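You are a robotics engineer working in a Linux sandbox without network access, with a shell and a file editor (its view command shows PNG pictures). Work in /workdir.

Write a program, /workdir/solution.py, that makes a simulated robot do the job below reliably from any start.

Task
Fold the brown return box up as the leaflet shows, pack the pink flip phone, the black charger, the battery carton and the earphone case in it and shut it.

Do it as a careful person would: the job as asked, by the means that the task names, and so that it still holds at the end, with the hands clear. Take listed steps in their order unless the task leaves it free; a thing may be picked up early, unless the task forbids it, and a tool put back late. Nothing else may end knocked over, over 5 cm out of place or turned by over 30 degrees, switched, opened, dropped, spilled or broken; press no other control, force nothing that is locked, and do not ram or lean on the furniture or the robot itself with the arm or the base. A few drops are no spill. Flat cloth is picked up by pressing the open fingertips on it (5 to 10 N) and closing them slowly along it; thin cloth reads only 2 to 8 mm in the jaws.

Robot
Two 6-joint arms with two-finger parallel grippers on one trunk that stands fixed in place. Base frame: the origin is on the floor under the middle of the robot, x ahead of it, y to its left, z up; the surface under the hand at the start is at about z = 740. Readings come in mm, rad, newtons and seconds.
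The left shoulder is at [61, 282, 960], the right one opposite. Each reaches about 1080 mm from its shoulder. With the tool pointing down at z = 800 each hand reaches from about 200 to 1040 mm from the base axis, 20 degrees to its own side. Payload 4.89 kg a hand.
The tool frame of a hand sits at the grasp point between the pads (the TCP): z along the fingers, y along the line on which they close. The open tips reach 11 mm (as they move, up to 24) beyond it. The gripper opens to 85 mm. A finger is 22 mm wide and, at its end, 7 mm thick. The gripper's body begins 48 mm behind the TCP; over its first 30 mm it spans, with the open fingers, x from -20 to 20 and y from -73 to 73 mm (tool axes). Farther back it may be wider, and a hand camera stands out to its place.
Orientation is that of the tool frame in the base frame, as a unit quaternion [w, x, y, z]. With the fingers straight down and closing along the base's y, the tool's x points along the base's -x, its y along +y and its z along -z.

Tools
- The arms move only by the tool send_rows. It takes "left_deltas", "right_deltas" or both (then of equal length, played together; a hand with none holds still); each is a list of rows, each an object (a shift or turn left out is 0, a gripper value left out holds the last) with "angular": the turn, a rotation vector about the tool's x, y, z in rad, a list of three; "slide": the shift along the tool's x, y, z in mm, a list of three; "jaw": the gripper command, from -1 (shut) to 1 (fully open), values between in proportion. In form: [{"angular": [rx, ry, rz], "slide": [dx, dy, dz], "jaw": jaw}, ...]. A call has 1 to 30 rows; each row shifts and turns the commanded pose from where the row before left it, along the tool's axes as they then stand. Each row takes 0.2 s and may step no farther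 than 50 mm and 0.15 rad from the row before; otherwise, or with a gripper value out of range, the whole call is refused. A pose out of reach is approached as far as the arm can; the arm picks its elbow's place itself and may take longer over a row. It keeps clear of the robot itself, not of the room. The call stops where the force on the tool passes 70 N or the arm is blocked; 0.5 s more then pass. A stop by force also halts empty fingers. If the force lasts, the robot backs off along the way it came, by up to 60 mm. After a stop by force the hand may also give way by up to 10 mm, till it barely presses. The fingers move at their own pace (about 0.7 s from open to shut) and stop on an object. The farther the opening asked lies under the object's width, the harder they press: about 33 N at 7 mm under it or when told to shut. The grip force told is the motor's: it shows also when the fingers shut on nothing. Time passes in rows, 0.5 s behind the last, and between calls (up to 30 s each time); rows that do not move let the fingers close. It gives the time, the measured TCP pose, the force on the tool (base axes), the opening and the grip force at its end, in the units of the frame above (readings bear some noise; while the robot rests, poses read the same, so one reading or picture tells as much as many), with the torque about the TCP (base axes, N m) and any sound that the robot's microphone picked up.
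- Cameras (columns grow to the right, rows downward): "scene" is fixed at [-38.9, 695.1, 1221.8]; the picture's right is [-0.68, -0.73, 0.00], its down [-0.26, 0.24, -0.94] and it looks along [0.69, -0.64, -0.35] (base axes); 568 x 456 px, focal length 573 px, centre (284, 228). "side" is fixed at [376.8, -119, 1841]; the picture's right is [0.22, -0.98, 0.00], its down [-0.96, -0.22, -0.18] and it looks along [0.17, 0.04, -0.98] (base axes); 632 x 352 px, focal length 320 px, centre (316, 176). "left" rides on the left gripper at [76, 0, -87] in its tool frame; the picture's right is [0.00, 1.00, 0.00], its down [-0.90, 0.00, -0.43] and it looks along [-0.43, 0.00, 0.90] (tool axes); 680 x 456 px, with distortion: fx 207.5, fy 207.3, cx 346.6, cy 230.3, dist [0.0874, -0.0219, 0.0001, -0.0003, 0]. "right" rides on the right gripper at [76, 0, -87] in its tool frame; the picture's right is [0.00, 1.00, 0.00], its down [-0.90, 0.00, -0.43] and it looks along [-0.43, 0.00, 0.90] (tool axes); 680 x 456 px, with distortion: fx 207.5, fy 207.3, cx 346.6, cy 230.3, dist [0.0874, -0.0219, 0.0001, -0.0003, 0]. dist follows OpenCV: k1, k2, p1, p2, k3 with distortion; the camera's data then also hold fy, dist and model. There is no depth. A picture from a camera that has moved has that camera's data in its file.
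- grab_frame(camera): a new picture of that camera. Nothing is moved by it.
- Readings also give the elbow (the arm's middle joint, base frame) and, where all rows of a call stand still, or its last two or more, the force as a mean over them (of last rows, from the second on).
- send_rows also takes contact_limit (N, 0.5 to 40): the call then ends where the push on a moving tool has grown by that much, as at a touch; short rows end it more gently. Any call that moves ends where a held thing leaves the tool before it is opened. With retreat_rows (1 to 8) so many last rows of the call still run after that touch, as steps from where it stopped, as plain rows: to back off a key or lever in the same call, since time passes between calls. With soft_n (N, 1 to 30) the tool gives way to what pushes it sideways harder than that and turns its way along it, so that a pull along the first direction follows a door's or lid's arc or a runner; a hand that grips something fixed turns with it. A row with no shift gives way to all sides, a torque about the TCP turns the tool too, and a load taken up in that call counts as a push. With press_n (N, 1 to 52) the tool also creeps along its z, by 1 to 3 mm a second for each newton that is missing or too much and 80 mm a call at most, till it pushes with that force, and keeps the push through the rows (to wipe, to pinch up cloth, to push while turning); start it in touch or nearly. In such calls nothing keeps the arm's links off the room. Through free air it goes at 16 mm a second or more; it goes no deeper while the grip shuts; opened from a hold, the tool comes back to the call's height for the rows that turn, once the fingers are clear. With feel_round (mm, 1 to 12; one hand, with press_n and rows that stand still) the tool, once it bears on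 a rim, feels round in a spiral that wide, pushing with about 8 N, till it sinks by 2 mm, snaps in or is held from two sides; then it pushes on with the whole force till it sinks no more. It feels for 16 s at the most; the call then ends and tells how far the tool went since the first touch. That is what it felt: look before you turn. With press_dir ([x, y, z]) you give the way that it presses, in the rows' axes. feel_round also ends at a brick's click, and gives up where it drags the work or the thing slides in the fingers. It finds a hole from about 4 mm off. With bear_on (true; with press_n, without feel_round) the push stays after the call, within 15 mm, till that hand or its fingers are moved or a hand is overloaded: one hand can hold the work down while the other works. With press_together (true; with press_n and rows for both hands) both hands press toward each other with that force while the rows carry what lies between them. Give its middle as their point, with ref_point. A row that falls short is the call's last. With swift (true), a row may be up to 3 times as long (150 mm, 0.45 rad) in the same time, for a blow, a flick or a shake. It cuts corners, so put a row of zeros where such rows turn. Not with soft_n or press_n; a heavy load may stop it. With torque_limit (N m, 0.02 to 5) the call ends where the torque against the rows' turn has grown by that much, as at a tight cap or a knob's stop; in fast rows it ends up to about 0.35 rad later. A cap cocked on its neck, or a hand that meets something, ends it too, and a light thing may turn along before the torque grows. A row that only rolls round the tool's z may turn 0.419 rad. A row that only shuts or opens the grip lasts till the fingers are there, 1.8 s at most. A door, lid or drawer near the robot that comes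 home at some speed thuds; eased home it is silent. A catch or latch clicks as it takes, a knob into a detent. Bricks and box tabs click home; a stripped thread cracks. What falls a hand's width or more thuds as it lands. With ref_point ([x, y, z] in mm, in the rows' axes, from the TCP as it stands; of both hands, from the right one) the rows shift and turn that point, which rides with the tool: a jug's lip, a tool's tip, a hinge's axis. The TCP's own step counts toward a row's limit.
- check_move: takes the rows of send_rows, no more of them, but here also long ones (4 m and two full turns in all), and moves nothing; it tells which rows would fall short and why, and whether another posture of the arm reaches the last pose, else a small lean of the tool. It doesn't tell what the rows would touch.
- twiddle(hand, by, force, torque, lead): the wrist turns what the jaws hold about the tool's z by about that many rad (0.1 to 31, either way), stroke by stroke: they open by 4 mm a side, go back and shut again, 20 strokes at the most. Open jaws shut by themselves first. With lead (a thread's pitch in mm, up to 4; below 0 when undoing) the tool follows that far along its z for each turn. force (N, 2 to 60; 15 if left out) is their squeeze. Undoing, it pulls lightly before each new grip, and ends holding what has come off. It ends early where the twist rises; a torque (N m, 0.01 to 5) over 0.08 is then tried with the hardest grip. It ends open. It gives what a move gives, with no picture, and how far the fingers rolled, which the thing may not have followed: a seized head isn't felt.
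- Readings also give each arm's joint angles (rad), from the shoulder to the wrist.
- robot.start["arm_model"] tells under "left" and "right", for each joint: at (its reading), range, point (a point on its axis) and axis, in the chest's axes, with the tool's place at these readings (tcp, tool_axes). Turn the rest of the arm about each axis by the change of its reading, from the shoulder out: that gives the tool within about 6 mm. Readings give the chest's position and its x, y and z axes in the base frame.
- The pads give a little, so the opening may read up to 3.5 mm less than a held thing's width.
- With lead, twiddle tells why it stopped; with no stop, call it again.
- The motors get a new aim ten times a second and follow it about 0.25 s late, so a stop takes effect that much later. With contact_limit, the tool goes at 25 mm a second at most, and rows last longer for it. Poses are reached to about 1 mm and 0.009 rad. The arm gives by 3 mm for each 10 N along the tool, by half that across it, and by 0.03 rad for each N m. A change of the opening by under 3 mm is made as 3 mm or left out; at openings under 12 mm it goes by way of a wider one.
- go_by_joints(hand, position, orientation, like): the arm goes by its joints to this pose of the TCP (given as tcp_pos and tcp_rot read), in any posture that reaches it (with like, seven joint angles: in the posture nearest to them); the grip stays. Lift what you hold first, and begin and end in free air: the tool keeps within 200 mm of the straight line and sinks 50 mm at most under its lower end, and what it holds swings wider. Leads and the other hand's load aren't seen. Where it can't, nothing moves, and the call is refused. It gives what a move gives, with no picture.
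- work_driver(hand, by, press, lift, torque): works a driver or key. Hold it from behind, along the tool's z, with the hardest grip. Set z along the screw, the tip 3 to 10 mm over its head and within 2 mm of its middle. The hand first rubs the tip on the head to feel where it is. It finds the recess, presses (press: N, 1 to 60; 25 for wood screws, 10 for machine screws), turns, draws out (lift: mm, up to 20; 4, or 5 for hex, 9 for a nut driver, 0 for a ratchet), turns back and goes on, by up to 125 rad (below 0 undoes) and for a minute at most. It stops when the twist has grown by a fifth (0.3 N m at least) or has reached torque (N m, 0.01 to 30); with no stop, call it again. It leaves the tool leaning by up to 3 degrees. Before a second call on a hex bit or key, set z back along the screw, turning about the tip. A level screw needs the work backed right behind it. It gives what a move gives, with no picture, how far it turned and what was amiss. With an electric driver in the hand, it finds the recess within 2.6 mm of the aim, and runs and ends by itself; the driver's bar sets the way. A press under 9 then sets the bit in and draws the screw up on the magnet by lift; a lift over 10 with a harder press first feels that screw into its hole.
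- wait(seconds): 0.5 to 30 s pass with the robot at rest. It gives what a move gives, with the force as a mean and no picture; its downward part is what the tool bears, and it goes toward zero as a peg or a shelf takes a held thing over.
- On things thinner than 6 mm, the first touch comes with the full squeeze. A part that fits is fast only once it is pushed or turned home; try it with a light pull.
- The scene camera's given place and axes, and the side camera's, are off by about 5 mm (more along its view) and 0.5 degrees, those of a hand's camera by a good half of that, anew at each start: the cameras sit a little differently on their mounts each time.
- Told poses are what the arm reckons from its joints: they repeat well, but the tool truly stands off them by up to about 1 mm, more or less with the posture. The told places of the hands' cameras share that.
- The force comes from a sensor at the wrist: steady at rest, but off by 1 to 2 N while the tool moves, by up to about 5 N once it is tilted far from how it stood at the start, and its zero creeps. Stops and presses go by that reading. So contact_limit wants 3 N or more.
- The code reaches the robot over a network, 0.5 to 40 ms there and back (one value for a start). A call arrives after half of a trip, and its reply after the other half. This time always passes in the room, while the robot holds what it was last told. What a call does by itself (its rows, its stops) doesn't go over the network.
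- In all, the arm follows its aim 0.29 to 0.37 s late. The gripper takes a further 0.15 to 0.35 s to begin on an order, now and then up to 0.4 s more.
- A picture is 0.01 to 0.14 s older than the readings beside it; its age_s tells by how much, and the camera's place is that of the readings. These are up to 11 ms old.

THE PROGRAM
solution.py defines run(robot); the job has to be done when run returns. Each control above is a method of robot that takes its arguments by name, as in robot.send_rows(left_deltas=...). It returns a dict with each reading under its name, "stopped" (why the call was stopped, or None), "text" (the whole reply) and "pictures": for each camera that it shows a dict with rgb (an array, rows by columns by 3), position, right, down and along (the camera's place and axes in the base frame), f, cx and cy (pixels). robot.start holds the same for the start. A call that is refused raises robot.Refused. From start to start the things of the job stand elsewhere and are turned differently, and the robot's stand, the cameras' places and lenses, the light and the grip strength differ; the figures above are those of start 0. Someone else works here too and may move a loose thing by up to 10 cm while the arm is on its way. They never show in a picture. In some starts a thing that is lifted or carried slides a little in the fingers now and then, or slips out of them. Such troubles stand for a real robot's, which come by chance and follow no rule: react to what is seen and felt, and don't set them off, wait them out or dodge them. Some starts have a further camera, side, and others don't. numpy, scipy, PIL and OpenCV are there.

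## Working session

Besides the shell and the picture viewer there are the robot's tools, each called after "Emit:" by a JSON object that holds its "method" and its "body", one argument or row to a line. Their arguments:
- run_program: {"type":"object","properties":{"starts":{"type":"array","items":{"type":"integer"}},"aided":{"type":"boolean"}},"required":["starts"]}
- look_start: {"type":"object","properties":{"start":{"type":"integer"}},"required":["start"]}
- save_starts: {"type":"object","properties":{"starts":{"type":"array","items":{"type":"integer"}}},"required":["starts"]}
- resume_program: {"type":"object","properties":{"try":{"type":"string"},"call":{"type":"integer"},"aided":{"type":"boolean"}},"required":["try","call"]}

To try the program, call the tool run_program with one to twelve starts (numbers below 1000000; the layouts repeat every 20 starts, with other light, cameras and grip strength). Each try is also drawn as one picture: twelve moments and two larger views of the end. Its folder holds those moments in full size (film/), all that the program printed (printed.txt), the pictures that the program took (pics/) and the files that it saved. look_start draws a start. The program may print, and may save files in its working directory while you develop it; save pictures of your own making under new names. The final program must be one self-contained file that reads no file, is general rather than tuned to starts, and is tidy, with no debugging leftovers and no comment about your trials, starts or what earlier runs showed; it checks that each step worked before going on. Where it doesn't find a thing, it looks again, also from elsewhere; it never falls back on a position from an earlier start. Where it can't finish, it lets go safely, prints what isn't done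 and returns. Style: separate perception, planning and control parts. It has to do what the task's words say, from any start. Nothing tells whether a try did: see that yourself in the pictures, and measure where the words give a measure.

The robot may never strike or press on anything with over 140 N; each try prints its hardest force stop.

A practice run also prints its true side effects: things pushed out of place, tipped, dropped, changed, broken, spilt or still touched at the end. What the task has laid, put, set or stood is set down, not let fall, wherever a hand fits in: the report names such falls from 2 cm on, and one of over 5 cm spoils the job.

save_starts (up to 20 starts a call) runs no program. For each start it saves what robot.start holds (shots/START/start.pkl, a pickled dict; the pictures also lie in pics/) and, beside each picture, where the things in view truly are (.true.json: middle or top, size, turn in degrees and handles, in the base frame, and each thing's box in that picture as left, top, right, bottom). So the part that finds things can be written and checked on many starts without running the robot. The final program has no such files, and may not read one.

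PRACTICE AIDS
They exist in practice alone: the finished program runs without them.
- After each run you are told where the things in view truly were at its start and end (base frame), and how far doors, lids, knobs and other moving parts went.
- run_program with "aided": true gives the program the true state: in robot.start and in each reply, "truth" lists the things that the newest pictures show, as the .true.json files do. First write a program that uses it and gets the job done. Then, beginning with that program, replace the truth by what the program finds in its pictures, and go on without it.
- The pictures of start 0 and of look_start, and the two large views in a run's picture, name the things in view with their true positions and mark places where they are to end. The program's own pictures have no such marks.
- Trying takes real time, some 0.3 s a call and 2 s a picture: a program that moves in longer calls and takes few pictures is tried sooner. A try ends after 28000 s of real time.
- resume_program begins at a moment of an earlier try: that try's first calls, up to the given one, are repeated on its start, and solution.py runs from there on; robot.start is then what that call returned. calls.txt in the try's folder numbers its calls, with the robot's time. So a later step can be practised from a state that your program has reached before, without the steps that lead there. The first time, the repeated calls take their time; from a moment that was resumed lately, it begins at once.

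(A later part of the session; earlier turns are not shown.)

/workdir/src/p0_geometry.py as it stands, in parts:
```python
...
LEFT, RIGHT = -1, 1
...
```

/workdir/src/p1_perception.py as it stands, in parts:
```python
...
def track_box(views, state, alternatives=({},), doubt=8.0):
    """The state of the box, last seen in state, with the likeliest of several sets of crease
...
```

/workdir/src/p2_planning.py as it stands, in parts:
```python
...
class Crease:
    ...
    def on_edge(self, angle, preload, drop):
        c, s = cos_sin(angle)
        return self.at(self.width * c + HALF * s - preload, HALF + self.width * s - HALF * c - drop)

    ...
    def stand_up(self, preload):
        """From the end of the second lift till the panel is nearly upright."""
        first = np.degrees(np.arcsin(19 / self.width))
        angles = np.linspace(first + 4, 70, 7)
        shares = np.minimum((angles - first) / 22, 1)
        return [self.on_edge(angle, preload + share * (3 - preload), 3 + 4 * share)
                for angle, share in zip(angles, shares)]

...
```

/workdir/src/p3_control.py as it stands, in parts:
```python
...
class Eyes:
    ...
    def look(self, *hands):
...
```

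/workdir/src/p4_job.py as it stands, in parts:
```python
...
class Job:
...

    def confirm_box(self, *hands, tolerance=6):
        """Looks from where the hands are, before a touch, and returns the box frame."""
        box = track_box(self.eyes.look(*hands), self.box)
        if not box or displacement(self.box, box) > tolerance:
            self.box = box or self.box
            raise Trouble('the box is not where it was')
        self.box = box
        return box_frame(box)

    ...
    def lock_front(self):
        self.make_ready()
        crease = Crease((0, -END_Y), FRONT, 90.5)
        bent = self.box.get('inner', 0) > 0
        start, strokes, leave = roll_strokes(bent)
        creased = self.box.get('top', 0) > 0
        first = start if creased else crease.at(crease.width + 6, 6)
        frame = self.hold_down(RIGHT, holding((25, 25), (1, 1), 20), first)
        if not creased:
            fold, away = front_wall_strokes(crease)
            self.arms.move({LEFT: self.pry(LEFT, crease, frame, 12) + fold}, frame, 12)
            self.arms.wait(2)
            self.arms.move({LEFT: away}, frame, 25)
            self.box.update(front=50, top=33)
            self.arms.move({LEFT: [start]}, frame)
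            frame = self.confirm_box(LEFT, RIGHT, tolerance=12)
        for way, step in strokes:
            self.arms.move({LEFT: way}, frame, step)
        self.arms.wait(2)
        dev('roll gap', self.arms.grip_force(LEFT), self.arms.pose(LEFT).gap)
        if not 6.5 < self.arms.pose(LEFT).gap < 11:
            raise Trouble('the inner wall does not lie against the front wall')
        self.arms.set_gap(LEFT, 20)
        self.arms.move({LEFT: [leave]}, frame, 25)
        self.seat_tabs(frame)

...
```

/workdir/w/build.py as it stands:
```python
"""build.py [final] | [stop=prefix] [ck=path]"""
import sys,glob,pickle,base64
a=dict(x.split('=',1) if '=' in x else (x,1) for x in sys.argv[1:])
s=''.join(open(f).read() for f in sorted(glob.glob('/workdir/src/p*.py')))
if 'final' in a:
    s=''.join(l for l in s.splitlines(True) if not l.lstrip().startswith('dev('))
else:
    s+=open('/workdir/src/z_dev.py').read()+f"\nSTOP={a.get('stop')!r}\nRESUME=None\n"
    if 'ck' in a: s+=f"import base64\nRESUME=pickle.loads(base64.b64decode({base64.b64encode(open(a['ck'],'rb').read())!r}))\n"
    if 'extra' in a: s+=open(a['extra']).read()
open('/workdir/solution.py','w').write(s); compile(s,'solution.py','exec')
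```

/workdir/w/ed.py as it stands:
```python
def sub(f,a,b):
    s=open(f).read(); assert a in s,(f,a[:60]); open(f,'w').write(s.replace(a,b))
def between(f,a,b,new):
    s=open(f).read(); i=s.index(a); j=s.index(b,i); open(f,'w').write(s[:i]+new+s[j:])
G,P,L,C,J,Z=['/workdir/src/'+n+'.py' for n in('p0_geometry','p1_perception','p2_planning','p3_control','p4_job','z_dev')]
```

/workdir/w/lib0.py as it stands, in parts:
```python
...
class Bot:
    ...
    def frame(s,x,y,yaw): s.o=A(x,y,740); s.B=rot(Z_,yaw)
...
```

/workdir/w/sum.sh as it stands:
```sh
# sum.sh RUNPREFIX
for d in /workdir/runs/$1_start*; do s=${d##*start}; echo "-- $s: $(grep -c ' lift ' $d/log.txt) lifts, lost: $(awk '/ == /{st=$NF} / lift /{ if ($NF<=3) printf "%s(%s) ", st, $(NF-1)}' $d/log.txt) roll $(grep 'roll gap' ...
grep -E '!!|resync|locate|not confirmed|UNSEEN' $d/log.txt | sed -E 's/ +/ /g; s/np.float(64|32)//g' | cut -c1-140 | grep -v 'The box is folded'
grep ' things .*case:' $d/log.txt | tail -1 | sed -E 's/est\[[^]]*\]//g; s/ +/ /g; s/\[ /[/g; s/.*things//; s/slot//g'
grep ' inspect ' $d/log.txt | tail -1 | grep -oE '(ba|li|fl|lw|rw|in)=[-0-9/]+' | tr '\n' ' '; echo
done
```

```bash
cd /workdir && for d in runs/035_start* runs/034_start*; do awk '/ == /{printf " | %s:", $NF} / edge /{printf " %s/%s", $4, $NF} /== raise the back/{exit}' $d/log.txt | sed -E 's/ \| (things|ear):( \| ear:)*//g'; echo; done; cat w/mock.py | head -70
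```

```text
 | side: 5.5/13.4 5.7/13.1 | side: 5.5/12.8 6.0/12.4 | wall: 5.5/10.4 6.1/9.7 | wing: 5.5/9.7 7.2/12.6 7.8/13.0 8.2/13.0 | wing: 5.5/9.1 7.5/13.2 7.8/12.7 8.3/12.8 | flap: 5.5/13.7 5.6/12.7 6.1/14.4 6.0/11.0 7.2/14.0 | wall:
 | side: 5.5/13.2 5.8/14.9 | side: 5.5/13.9 5.5/14.5 | wall: 5.5/8.5 6.9/9.0 | wing: 5.5/8.9 7.5/11.6 | wing: 5.5/10.3 7.0/10.7 8.3/11.0 9.5/13.1 | flap: 5.5/15.0 5.1/13.6 5.2/13.5 5.4/9.8 7.1/14.0 | wall:
 | side: 5.5/15.9 4.7/12.4 | side: 5.5/14.2 5.4/13.3 | wall: 5.5/6.7 7.6/9.5 | wing: 5.5/9.9 7.1/11.9 8.0/13.0 | wing: 5.5/9.3 7.4/13.6 | flap: 5.5/14.2 5.4/14.0 5.4/10.7 6.7/11.5 | wall:
 | side: 5.5/13.6 5.7/12.7 | side: 5.5/14.7 5.2/12.7 | wall: 5.5/9.8 6.4/9.9 | wing: 5.5/11.1 6.7/11.7 7.6/13.8 7.7/11.7 8.6/14.7 | wing: 5.5/8.7 7.6/13.1 | flap: 5.5/14.4 5.3/12.3 | wall:
 | side: 5.5/14.9 5.1/13.6 | side: 5.5/14.1 5.5/13.0 | wall: 5.5/11.9 5.5/9.7 | wing: 5.5/13.9 5.5/12.5 | wing: 5.5/9.2 7.4/14.5 | flap: 5.5/12.8 6.0/14.0 | wall:
 | side: 5.5/13.2 5.8/15.1 | side: 5.5/13.7 5.6/13.8 | wall: 5.5/11.8 5.6/9.5 | wing: 5.5/11.9 6.3/12.1 7.1/12.2 7.8/13.2 | wing: 5.5/10.5 6.9/12.5 | flap: 5.5/15.3 5.0/12.0 | wall:
 | side: 5.5/16.0 4.7/12.0 | side: 5.5/15.4 4.9/13.5 | wall: 5.5/3.3 8.5/8.7 | wing: 5.5/11.4 6.5/12.7 | wing: 5.5/13.2 5.8/12.3 | flap: 5.5/15.6 4.9/13.3 5.1/11.1 6.3/13.2 | wall:
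 | side: 5.5/14.0 5.5/13.3 | side: 5.5/16.7 4.5/13.0 | wall: 5.5/7.6 7.3/9.1 | wing: 5.5/11.9 6.3/12.9 6.8/11.6 7.7/15.3 | wing: 5.5/11.6 6.5/13.8 | flap: 5.5/15.5 4.9/13.4 | wall:
 | side: 5.5/13.4 5.7/13.7 | side: 5.5/15.5 4.9/14.1 | wall: 5.5/9.0 6.7/9.5 | wing: 5.5/11.7 6.4/14.6 | wing: 5.5/11.4 6.5/12.9 | flap: 5.5/14.0 5.5/14.0 | wall:
 | side: 5.5/11.4 6.5/12.8 | side: 5.5/14.5 5.3/12.6 | wall: 5.5/12.5 5.3/10.2 | wing: 5.5/10.3 7.0/11.0 | wing: 5.5/10.1 7.1/11.2 | flap: 5.5/14.4 5.3/12.9 5.8/11.6 6.7/13.9 | wall:
 | side: 5.5/15.2 5.0/13.5 | side: 5.5/13.1 5.9/13.2 | wall: 5.5/11.4 5.7/8.3 | wing: 5.5/10.5 6.9/12.0 | wing: 5.5/9.8 7.2/13.5 7.4/12.0 8.2/12.7 | flap: 5.5/15.5 4.9/12.3 5.6/11.8 6.5/13.8 | wall:
 | side: 5.5/16.1 4.6/12.3 | side: 5.5/18.6 4.5/12.9 | wall: 5.5/9.4 6.5/7.9 | wing: 5.5/12.2 6.2/12.5 6.8/12.8 7.3/14.3 | wing: 5.5/12.2 6.2/14.1 6.2/12.2 6.9/14.7 | flap: 5.5/14.0 5.5/13.8 5.6/12.6 6.1/13.0 | wall:
 | side: 5.5/13.6 5.7/12.0 | side: 5.5/14.6 5.3/13.4 | wall: 5.5/9.6 6.5/9.2 | wing: 5.5/10.8 6.8/13.1 | wing: 5.5/9.7 7.2/12.5 | flap: 5.5/14.0 5.5/13.7 | wall:
 | side: 5.5/14.8 5.2/14.9 | side: 5.5/19.5 4.5/14.9 | wall: 5.5/11.6 5.7/8.5 | wing: 5.5/13.4 5.7/14.1 | wing: 5.5/13.4 5.7/11.3 | flap: 5.5/15.9 4.7/13.4 | wall:

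 | side: 5.5/15.7 4.8/12.8 | side: 5.5/18.9 4.5/13.4 | wall: 5.5/9.8 6.4/10.1 | wing: 5.5/13.2 5.8/12.7 | wing: 5.5/13.7 5.6/12.5 | flap: 5.5/14.7 5.2/14.2 | wall:
import sys,os,pickle,numpy as np,cv2,time
os.makedirs('/tmp/mock',exist_ok=True); os.chdir('/tmp/mock')
G={}; exec(compile(open('/workdir/solution.py').read(),'/workdir/solution.py','exec'),G); globals().update(G)
s0=pickle.load(open('/workdir/shots/0/start.pkl','rb'))
L={'14':((597,68,127),422,[(603,283,-178),(830,92,113),(618,-201,89),(858,-187,-17)]),'0':((544,-22,-87),350,[(618,161,-96),(689,243,116),(734,-253,64),(453,-247,161)])}[sys.argv[1]]
class R:
    Refused=Exception
    def __init__(s):
        s.start={k:v for k,v in s0.items() if k!='pictures'}; s.r=dict(s.start,text='',stopped=None)
        a=Arms(s); s.p={h:a.pose(h) for h in HAND}; s.box=dict(zip(('x','y','yaw'),map(float,L[0]))); s.th={t.name:dict(x=p[0],y=p[1],yaw=p[2],z=0) for t,p in zip(THINGS,L[2])}; s.held={}
    def out(s):
        for h,n in HAND.items():
            p=s.p[h]; q=Rotation.from_matrix(p.axes).as_quat(); g=p.gap; J=G['JOB']
            if J and h==LEFT and g<1 and p.tcp[2]<772 and J.box.get('top')==33: g=9.5; J.arms.clicks=2
            if h in s.held: g=GRIPS[s.held[h][0]][0].width-1
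            s.r.update({n+'_tcp_pos':p.tcp,n+'_tcp_rot':[q[3],*q[:3]],n+'_finger_gap':max(g,1.5),n+'_force':[0,0,30*(J.holder==h)],n+'_grip_force':20*(h in s.held)})
        return dict(s.r)
    def send_rows(s,**k):
        for h,n in HAND.items():
            for r in k.get(n+'_deltas',[]):
                p=s.p[h]; sl=vec(*r.get('slide',(0,0,0))); an=vec(*r.get('angular',(0,0,0))); assert np.linalg.norm(sl)<=50 and np.linalg.norm(an)<=.15,(sl,an)
                s.p[h]=p=Pose(p.tcp+p.axes@sl,p.axes@Rotation.from_rotvec(an).as_matrix(),(r['jaw']+1)*42.5 if 'jaw' in r else p.gap)
                assert abs(wrist_spin(h,p))<176
                if h in s.held:
                    nme,st,g=s.held[h]; sw=p.axes@g.axes.T; o=p.tcp+sw@(vec(st['x'],st['y'],740+st['z'])-g.tcp)
                    s.th[nme]=dict(x=o[0],y=o[1],z=o[2]-740,yaw=st['yaw']+bearing(sw[:,0]))
                    if p.gap>GRIPS[nme][0].width: s.th[nme]['z']=max(0,s.th[nme]['z']); del s.held[h]
                else:
                    for nme,st in s.th.items():
                        if np.linalg.norm(p.tcp-vec(st['x'],st['y'],768))<15 and p.gap<GRIPS[nme][0].width: s.held[h]=(nme,st,p)
        s.r['t']+=.5+.2*max(len(v) for v in k.values() if isinstance(v,list)); return s.out()
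    def wait(s,seconds): return s.out()
    def grab_frame(s,camera):
        h=LEFT if camera=='left' else RIGHT; p=s.p[h]; A=np.array([[0,1,0],[-.903,0,-.43],[-.43,0,.903]])@p.axes.T
        pic=dict(position=p.tcp+p.axes@vec(76,0,-87),right=A[0],down=A[1],along=A[2],f=207.,fy=207.,cx=340.,cy=228.,dist=np.zeros(5),rgb=np.full((456,680,3),170,np.uint8))
        v=View(pic,Camera(),[]); im=np.full((456,680,3),50,np.uint8); v.clear[:]=1; v.keep_to(Table(L[1]-3,-400,460)); im[v.clear>0]=170
        J=G['JOB']
        if J.box and J.box.get('left side',0)+J.box.get('right side',0)>0: s.box.update(J.box)
        s.box.update(EXP); im[silhouette(v,box_solids(s.box))>0]=(153,129,102)
        for t,c in zip(THINGS,((158,99,126),(50,50,50),(34,66,136),(48,110,119))):
            st=s.th[t.name]; im[silhouette(v,t.solids(st))>0]=c
            for x,y,z,a,b in t.marks: im[silhouette(v,[(Prism(rectangle(x-a,x+a,y-b,y+b),z,z),*flat_frame(st['x'],st['y'],st['yaw'],st['z']))])>0]=95
        pic['rgb']=im; return dict(s.out(),pictures={camera:pic})
EXP={}; _rv=Job.review
def rv(self,step):
    EXP.update(step.outcomes[0])
    try: return _rv(self,step)
    finally: EXP.clear()
Job.review=rv
t=time.time(); G['run'](R()); _print('cpu',time.time()-t)
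```

```bash
cd /workdir && cat > /tmp/e.py <<'EOF'
import sys; sys.path.insert(0,'w')
from ed import *
sub(J,'''    def confirm_box(self, *hands, tolerance=6):
        """Looks from where the hands are, before a touch, and returns the box frame."""
        box = track_box(self.eyes.look(*hands), self.box)
''','''    def confirm_box(self, *hands, doubt=2.0, tolerance=6):
        """Looks from where the hands are, before a touch, and returns the box frame."""
        box = track_box(self.eyes.look(*hands), self.box, doubt=doubt)
''')
sub(J,"self.confirm_box(LEFT, RIGHT, tolerance=12)","self.confirm_box(LEFT, RIGHT, doubt=8.0, tolerance=12)")
sub(L,'''        """From the end of the second lift till the panel is nearly upright."""
        first = np.degrees(np.arcsin(19 / self.width))
        angles = np.linspace(first + 4, 70, 7)
        shares = np.minimum((angles - first) / 22, 1)
        return [self.on_edge(angle, preload + share * (3 - preload), 3 + 4 * share)
''','''        """From the end of the second lift till the panel is nearly upright, easing the preload."""
        first, eased = np.degrees(np.arcsin(19 / self.width)), max(3, preload - 4)
        angles = np.linspace(first + 4, 70, 7)
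        shares = np.minimum((angles - first) / 22, 1)
        return [self.on_edge(angle, preload + share * (eased - preload), 3 + 4 * share)
''')
sub('w/mock.py',"p.tcp[2]<772","p.tcp[2]<776")
EOF
python3 /tmp/e.py && python3 w/build.py && (timeout 550 python3 w/mock.py 0; grep -E '!!' /tmp/mock/log.txt | head)
```

```text
Not done: stand up and lock the front wall; raise the left wing; raise the right wing; raise the flap; raise the back wall; pack the pink flip phone; pack the black charger; pack the battery carton; pack the earphone case; shut the lid
318 calls 417 s
cpu 9.719384670257568
[61 74s] !! raise the left side: the fingers get no hold on the edge
[106 136s] !! raise the right side: the fingers get no hold on the edge
[200 274s] !! stand up and lock the front wall: the fingers get no hold on the edge
[223 301s] !! stand up and lock the front wall: the inner wall does not lie against the front wall
[246 328s] !! stand up and lock the front wall: the inner wall does not lie against the front wall
[269 356s] !! stand up and lock the front wall: the inner wall does not lie against the front wall
[292 383s] !! stand up and lock the front wall: the inner wall does not lie against the front wall
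[315 410s] !! stand up and lock the front wall: the inner wall does not lie against the front wall
[318 417s] !! Not done: stand up and lock the front wall; raise the left wing; raise the right wing; raise the flap; raise the back wall; pack the pink flip phone; pack the black charger; pack the battery carton; pack the earphone case; shut the lid
```

Emit:
{"method": "run_program", "body": {
  "starts": [8816,3348],
  "aided": true
}}

```text
start 8816: the program ran to its end; ended at 759 s after 456 calls; force stops 0; side effects: none; picture: runs/045_start8816/film.png
truly, at the start (base frame, mm): brown return box middle [612.0, 42.0, 741.0], turned -145.0 degrees; pink flip phone middle [463.0, 335.0, 749.0], turned -178.0 degrees; brown return box inside top [613.0, 41.0, 743.0], turned -145.0 degrees; black charger middle [632.0, 309.0, 751.0], turned -10.0 degrees; battery carton middle [420.0, -152.0, 748.0], turned 139.0 degrees; earphone case middle [528.0, -170.0, 750.0], turned -76.0 degrees; brown return box right lid wing middle [628.0, -159.0, 741.0], turned to 0.0 degrees (shut 90.0, open 0.0); brown return box right back ear middle [570.0, -94.0, 741.0], turned to 0.0 degrees (shut 90.0, open 0.0); brown return box lid middle [710.0, -98.0, 741.0], turned to -0.0 degrees (shut 90.0, open 0.0); brown return box back wall middle [663.0, -30.0, 741.0], turned to -0.0 degrees (shut 90.0, open 0.0); brown return box lid flap middle [756.0, -162.0, 741.0], turned to 0.0 degrees (shut 90.0, open 0.0); brown return box right side middle [519.0, -23.0, 741.0], turned to 0.0 degrees (shut 90.0, open 0.0); brown return box left front ear middle [652.0, 181.0, 741.0], turned to -0.0 degrees (shut 90.0, open 0.0); brown return box left lid wing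 middle [796.0, -41.0, 741.0], turned to 0.0 degrees (shut 90.0, open 0.0); brown return box inner wall middle [533.0, 155.0, 741.0], turned to 0.0 degrees (shut 90.0, open 0.0); brown return box left back ear middle [755.0, 36.0, 741.0], turned to 0.0 degrees (shut 90.0, open 0.0)
truly, at the end (base frame, mm): brown return box middle [505.0, 46.0, 741.0], turned -92.0 degrees; pink flip phone middle [489.0, 80.0, 752.0], turned 178.0 degrees; brown return box inside top [507.0, 46.0, 743.0], turned -92.0 degrees; black charger middle [482.0, -1.0, 754.0], turned -2.0 degrees; battery carton middle [537.0, 83.0, 751.0], turned 178.0 degrees; earphone case middle [529.0, 3.0, 753.0], turned -92.0 degrees; ferrite rod middle [584.0, -635.0, 754.0], turned -90.0 degrees; blue charging lead middle [656.0, 635.0, 742.0]; square speaker middle [711.0, -629.0, 777.0], turned -90.0 degrees; brown return box left side middle [508.0, 138.0, 763.0], turned to 89.8 degrees (shut 90.0, open 0.0); brown return box left lid wing middle [513.0, 133.0, 768.0], turned to 89.0 degrees (shut 90.0, open 0.0); brown return box left front ear middle [444.0, 113.0, 763.0], turned to 89.5 degrees (shut 90.0, open 0.0); brown return box left back ear middle [571.0, 111.0, 763.0], turned to 89.3 degrees (shut 90.0, open 0.0); blue pin plug middle [750.0, 609.0, 744.0], turned -90.0 degrees; radio parts board middle [620.0, -727.0, 757.0], turned -90.0 degrees; amplifier board middle [704.0, -713.0, 783.0], turned -90.0 degrees
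truly, parts that move: brown return box right lid wing turns from 90 (shut) to 0 (open) degrees: 0 at the start, 0 to 155.2 on the way, 88.6 at the end; brown return box right back ear turns from 90 (shut) to 0 (open) degrees: 0 at the start, -53.4 to 168.2 on the way, 89.3 at the end; brown return box lid turns from 90 (shut) to 0 (open) degrees: -0 at the start, -2.1 to 93.8 on the way, 93.8 at the end; brown return box back wall turns from 90 (shut) to 0 (open) degrees: -0 at the start, -0.5 to 90.6 on the way, 87.1 at the end; brown return box lid flap turns from 90 (shut) to 0 (open) degrees: 0 at the start, 0 to 96.8 on the way, 85.7 at the end; brown return box right side turns from 90 (shut) to 0 (open) degrees: 0 at the start, 0 to 152.9 on the way, 89.5 at the end; brown return box left front ear turns from 90 (shut) to 0 (open) degrees: -0 at the start, -61.1 to 169.3 on the way, 89.5 at the end; brown return box left lid wing turns from 90 (shut) to 0 (open) degrees: 0 at the start, 0 to 154.4 on the way, 89 at the end
The box is folded, packed and shut.
456 calls 759 s

start 3348: the program ran to its end; ended at 772 s after 462 calls; force stops 0; side effects: none; picture: runs/045_start3348/film.png
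truly, at the start (base frame, mm): brown return box middle [541.0, 76.0, 741.0], turned -106.0 degrees; pink flip phone middle [443.0, 295.0, 749.0], turned 162.0 degrees; brown return box inside top [542.0, 76.0, 743.0], turned -106.0 degrees; black charger middle [745.0, 216.0, 751.0], turned 93.0 degrees; battery carton middle [403.0, -82.0, 748.0], turned 103.0 degrees; earphone case middle [555.0, -210.0, 750.0], turned -93.0 degrees; brown return box right back ear middle [594.0, -56.0, 741.0], turned to 0.0 degrees (shut 90.0, open 0.0); brown return box right side middle [510.0, -33.0, 741.0], turned to 0.0 degrees (shut 90.0, open 0.0); leaflet middle [898.0, 349.0, 873.0], turned -91.0 degrees; brown return box right lid wing middle [680.0, -70.0, 741.0], turned to 0.0 degrees (shut 90.0, open 0.0); brown return box right front ear middle [423.0, -8.0, 741.0], turned to -0.0 degrees (shut 90.0, open 0.0); brown return box back wall middle [625.0, 52.0, 741.0], turned to -0.0 degrees (shut 90.0, open 0.0); brown return box left back ear middle [656.0, 161.0, 741.0], turned to 0.0 degrees (shut 90.0, open 0.0); brown return box left side middle [571.0, 185.0, 741.0], turned to 0.0 degrees (shut 90.0, open 0.0); brown return box lid middle [705.0, 29.0, 741.0], turned to -0.0 degrees (shut 90.0, open 0.0); brown return box front wall middle [456.0, 100.0, 741.0], turned to -0.0 degrees (shut 90.0, open 0.0)
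truly, at the end (base frame, mm): brown return box middle [453.0, 79.0, 741.0], turned -92.0 degrees; pink flip phone middle [437.0, 111.0, 752.0], turned -2.0 degrees; brown return box inside top [455.0, 79.0, 743.0], turned -92.0 degrees; black charger middle [432.0, 29.0, 754.0], turned -1.0 degrees; battery carton middle [485.0, 115.0, 751.0], turned -2.0 degrees; earphone case middle [478.0, 36.0, 753.0], turned -124.0 degrees; ferrite rod middle [534.0, -585.0, 754.0], turned -90.0 degrees; square speaker middle [661.0, -579.0, 777.0], turned -90.0 degrees; brown return box left side middle [456.0, 171.0, 763.0], turned to 89.2 degrees (shut 90.0, open 0.0); brown return box left lid wing middle [460.0, 166.0, 768.0], turned to 89.5 degrees (shut 90.0, open 0.0); amplifier board middle [654.0, -663.0, 783.0], turned -90.0 degrees; radio parts board middle [570.0, -677.0, 757.0], turned -90.0 degrees; brown return box left back ear middle [519.0, 144.0, 763.0], turned to 89.3 degrees (shut 90.0, open 0.0); brown return box left front ear middle [392.0, 145.0, 763.0], turned to 89.5 degrees (shut 90.0, open 0.0); blue charging lead middle [606.0, 685.0, 742.0]; blue pin plug middle [700.0, 659.0, 744.0], turned -90.0 degrees
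truly, parts that move: brown return box right back ear turns from 90 (shut) to 0 (open) degrees: 0 at the start, -53.4 to 168.9 on the way, 89.3 at the end; brown return box right side turns from 90 (shut) to 0 (open) degrees: 0 at the start, 0 to 152.9 on the way, 89.2 at the end; brown return box right lid wing turns from 90 (shut) to 0 (open) degrees: 0 at the start, 0 to 155.2 on the way, 89.4 at the end; brown return box right front ear turns from 90 (shut) to 0 (open) degrees: -0 at the start, -53.5 to 168.9 on the way, 89.5 at the end; brown return box back wall turns from 90 (shut) to 0 (open) degrees: -0 at the start, -0.2 to 90.6 on the way, 87 at the end; brown return box left back ear turns from 90 (shut) to 0 (open) degrees: 0 at the start, -51.6 to 168.1 on the way, 89.3 at the end; brown return box left side turns from 90 (shut) to 0 (open) degrees: 0 at the start, 0 to 152.5 on the way, 89.2 at the end; brown return box lid turns from 90 (shut) to 0 (open) degrees: -0 at the start, -2.1 to 93.4 on the way, 93.4 at the end
The box is folded, packed and shut.
462 calls 772 s
```

```bash
cd /workdir && ls runs | tail -4 && bash w/sum.sh 045; grep -hE 'seat|roll gap' runs/045_start*/log.txt | sed -E 's/ +/ /g'; for s in 8816 3348; do awk '/== stand up/{f=1} /== raise the left wing/{f=0} f' runs/045_start$s/log.txt | grep -E ' edge | lift |confirm_box' | sed -E 's/ +/ /g' | cut -c1-100; done
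```

```text
044_start7302
044_start8816
045_start3348
045_start8816
-- 3348: 12 lifts, lost:  roll 14.3 9.2   [ 0. -3186. -4278. -4813. -3157. -1441. -391.]
[222 357s] !! stand up and lock the front wall: the inner wall does not lie against the front wall
[372 619s] resync left 2.6 0.006 2.3
 phone: [0.6 -1.1] z752 charger: [1.2 0.8] z754 carton: [0.9 -0.8] z751 case: [0.1 0.5] z753
in=90/90 ba=89/87 li=91/93 fl=88/86 lw=90/90 rw=90/89 
-- 8816: 16 lifts, lost: flap(True)  roll 9.2   [ 0. -3205. -4401. -5152. -3530. -1588. -412.]
[74 107s] !! raise the left side: the pictures do not show it done
[388 645s] not confirmed battery carton
 phone: [-1.4 -1.2] z752 charger: [-1.7 -1.3] z754 carton: [-0.1 -0.8] z751 case: [-0.8 -1.5] z753
in=90/87 ba=89/87 li=91/94 fl=88/86 lw=90/89 rw=90/89 
[222 357s] roll gap 20.2 14.3
[247 399s] roll gap 13.3 9.2
[251 407s] seat -10 12 [-3.5 6.5 27.8] 2
[235 381s] roll gap 38.1 9.2
[239 389s] seat -10 12 [-1.1 3.2 25.6] 2
[208 332s] confirm_box [504.7 43.5 -90. ] ('err', array([-1.3, -0.5, -0. ])) ls=88/87 lfe=90/92 lbe=
[211 338s] edge 5.5 [ -1.7 -10.7 0.5] 10.7
[212 340s] lift False 8.9
[214 343s] edge 6.0 [-0.3 -8.5 0. ] 8.5
[215 346s] lift True 10.6
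[221 359s] confirm_box [507.5 43.9 -90.1] ('err', array([-0.5, -0.1, -0.1])) fr=50/50 to=33/32 ls=88
[197 311s] confirm_box [455. 74.6 -90. ] ('err', array([-1. , -0.4, 0. ])) ls=88/87 lfe=90/92 lbe=90
[200 316s] edge 5.5 [ -1.8 -11.6 -0.2] 11.6
[201 319s] lift False 8.8
[203 322s] edge 5.7 [ 0.2 -10.4 -0.6] 10.4
[204 325s] lift True 9.2
[210 338s] confirm_box [456.7 75.3 -90.2] ('err', array([-2.3, -0.7, -0.2])) fr=50/50 to=33/33 ls=88
[235 380s] confirm_box [455.8 75.7 -89.7] ('err', array([-2.2, -0.3, 0.3])) fr=52/52 to=55/55 in=50/
```

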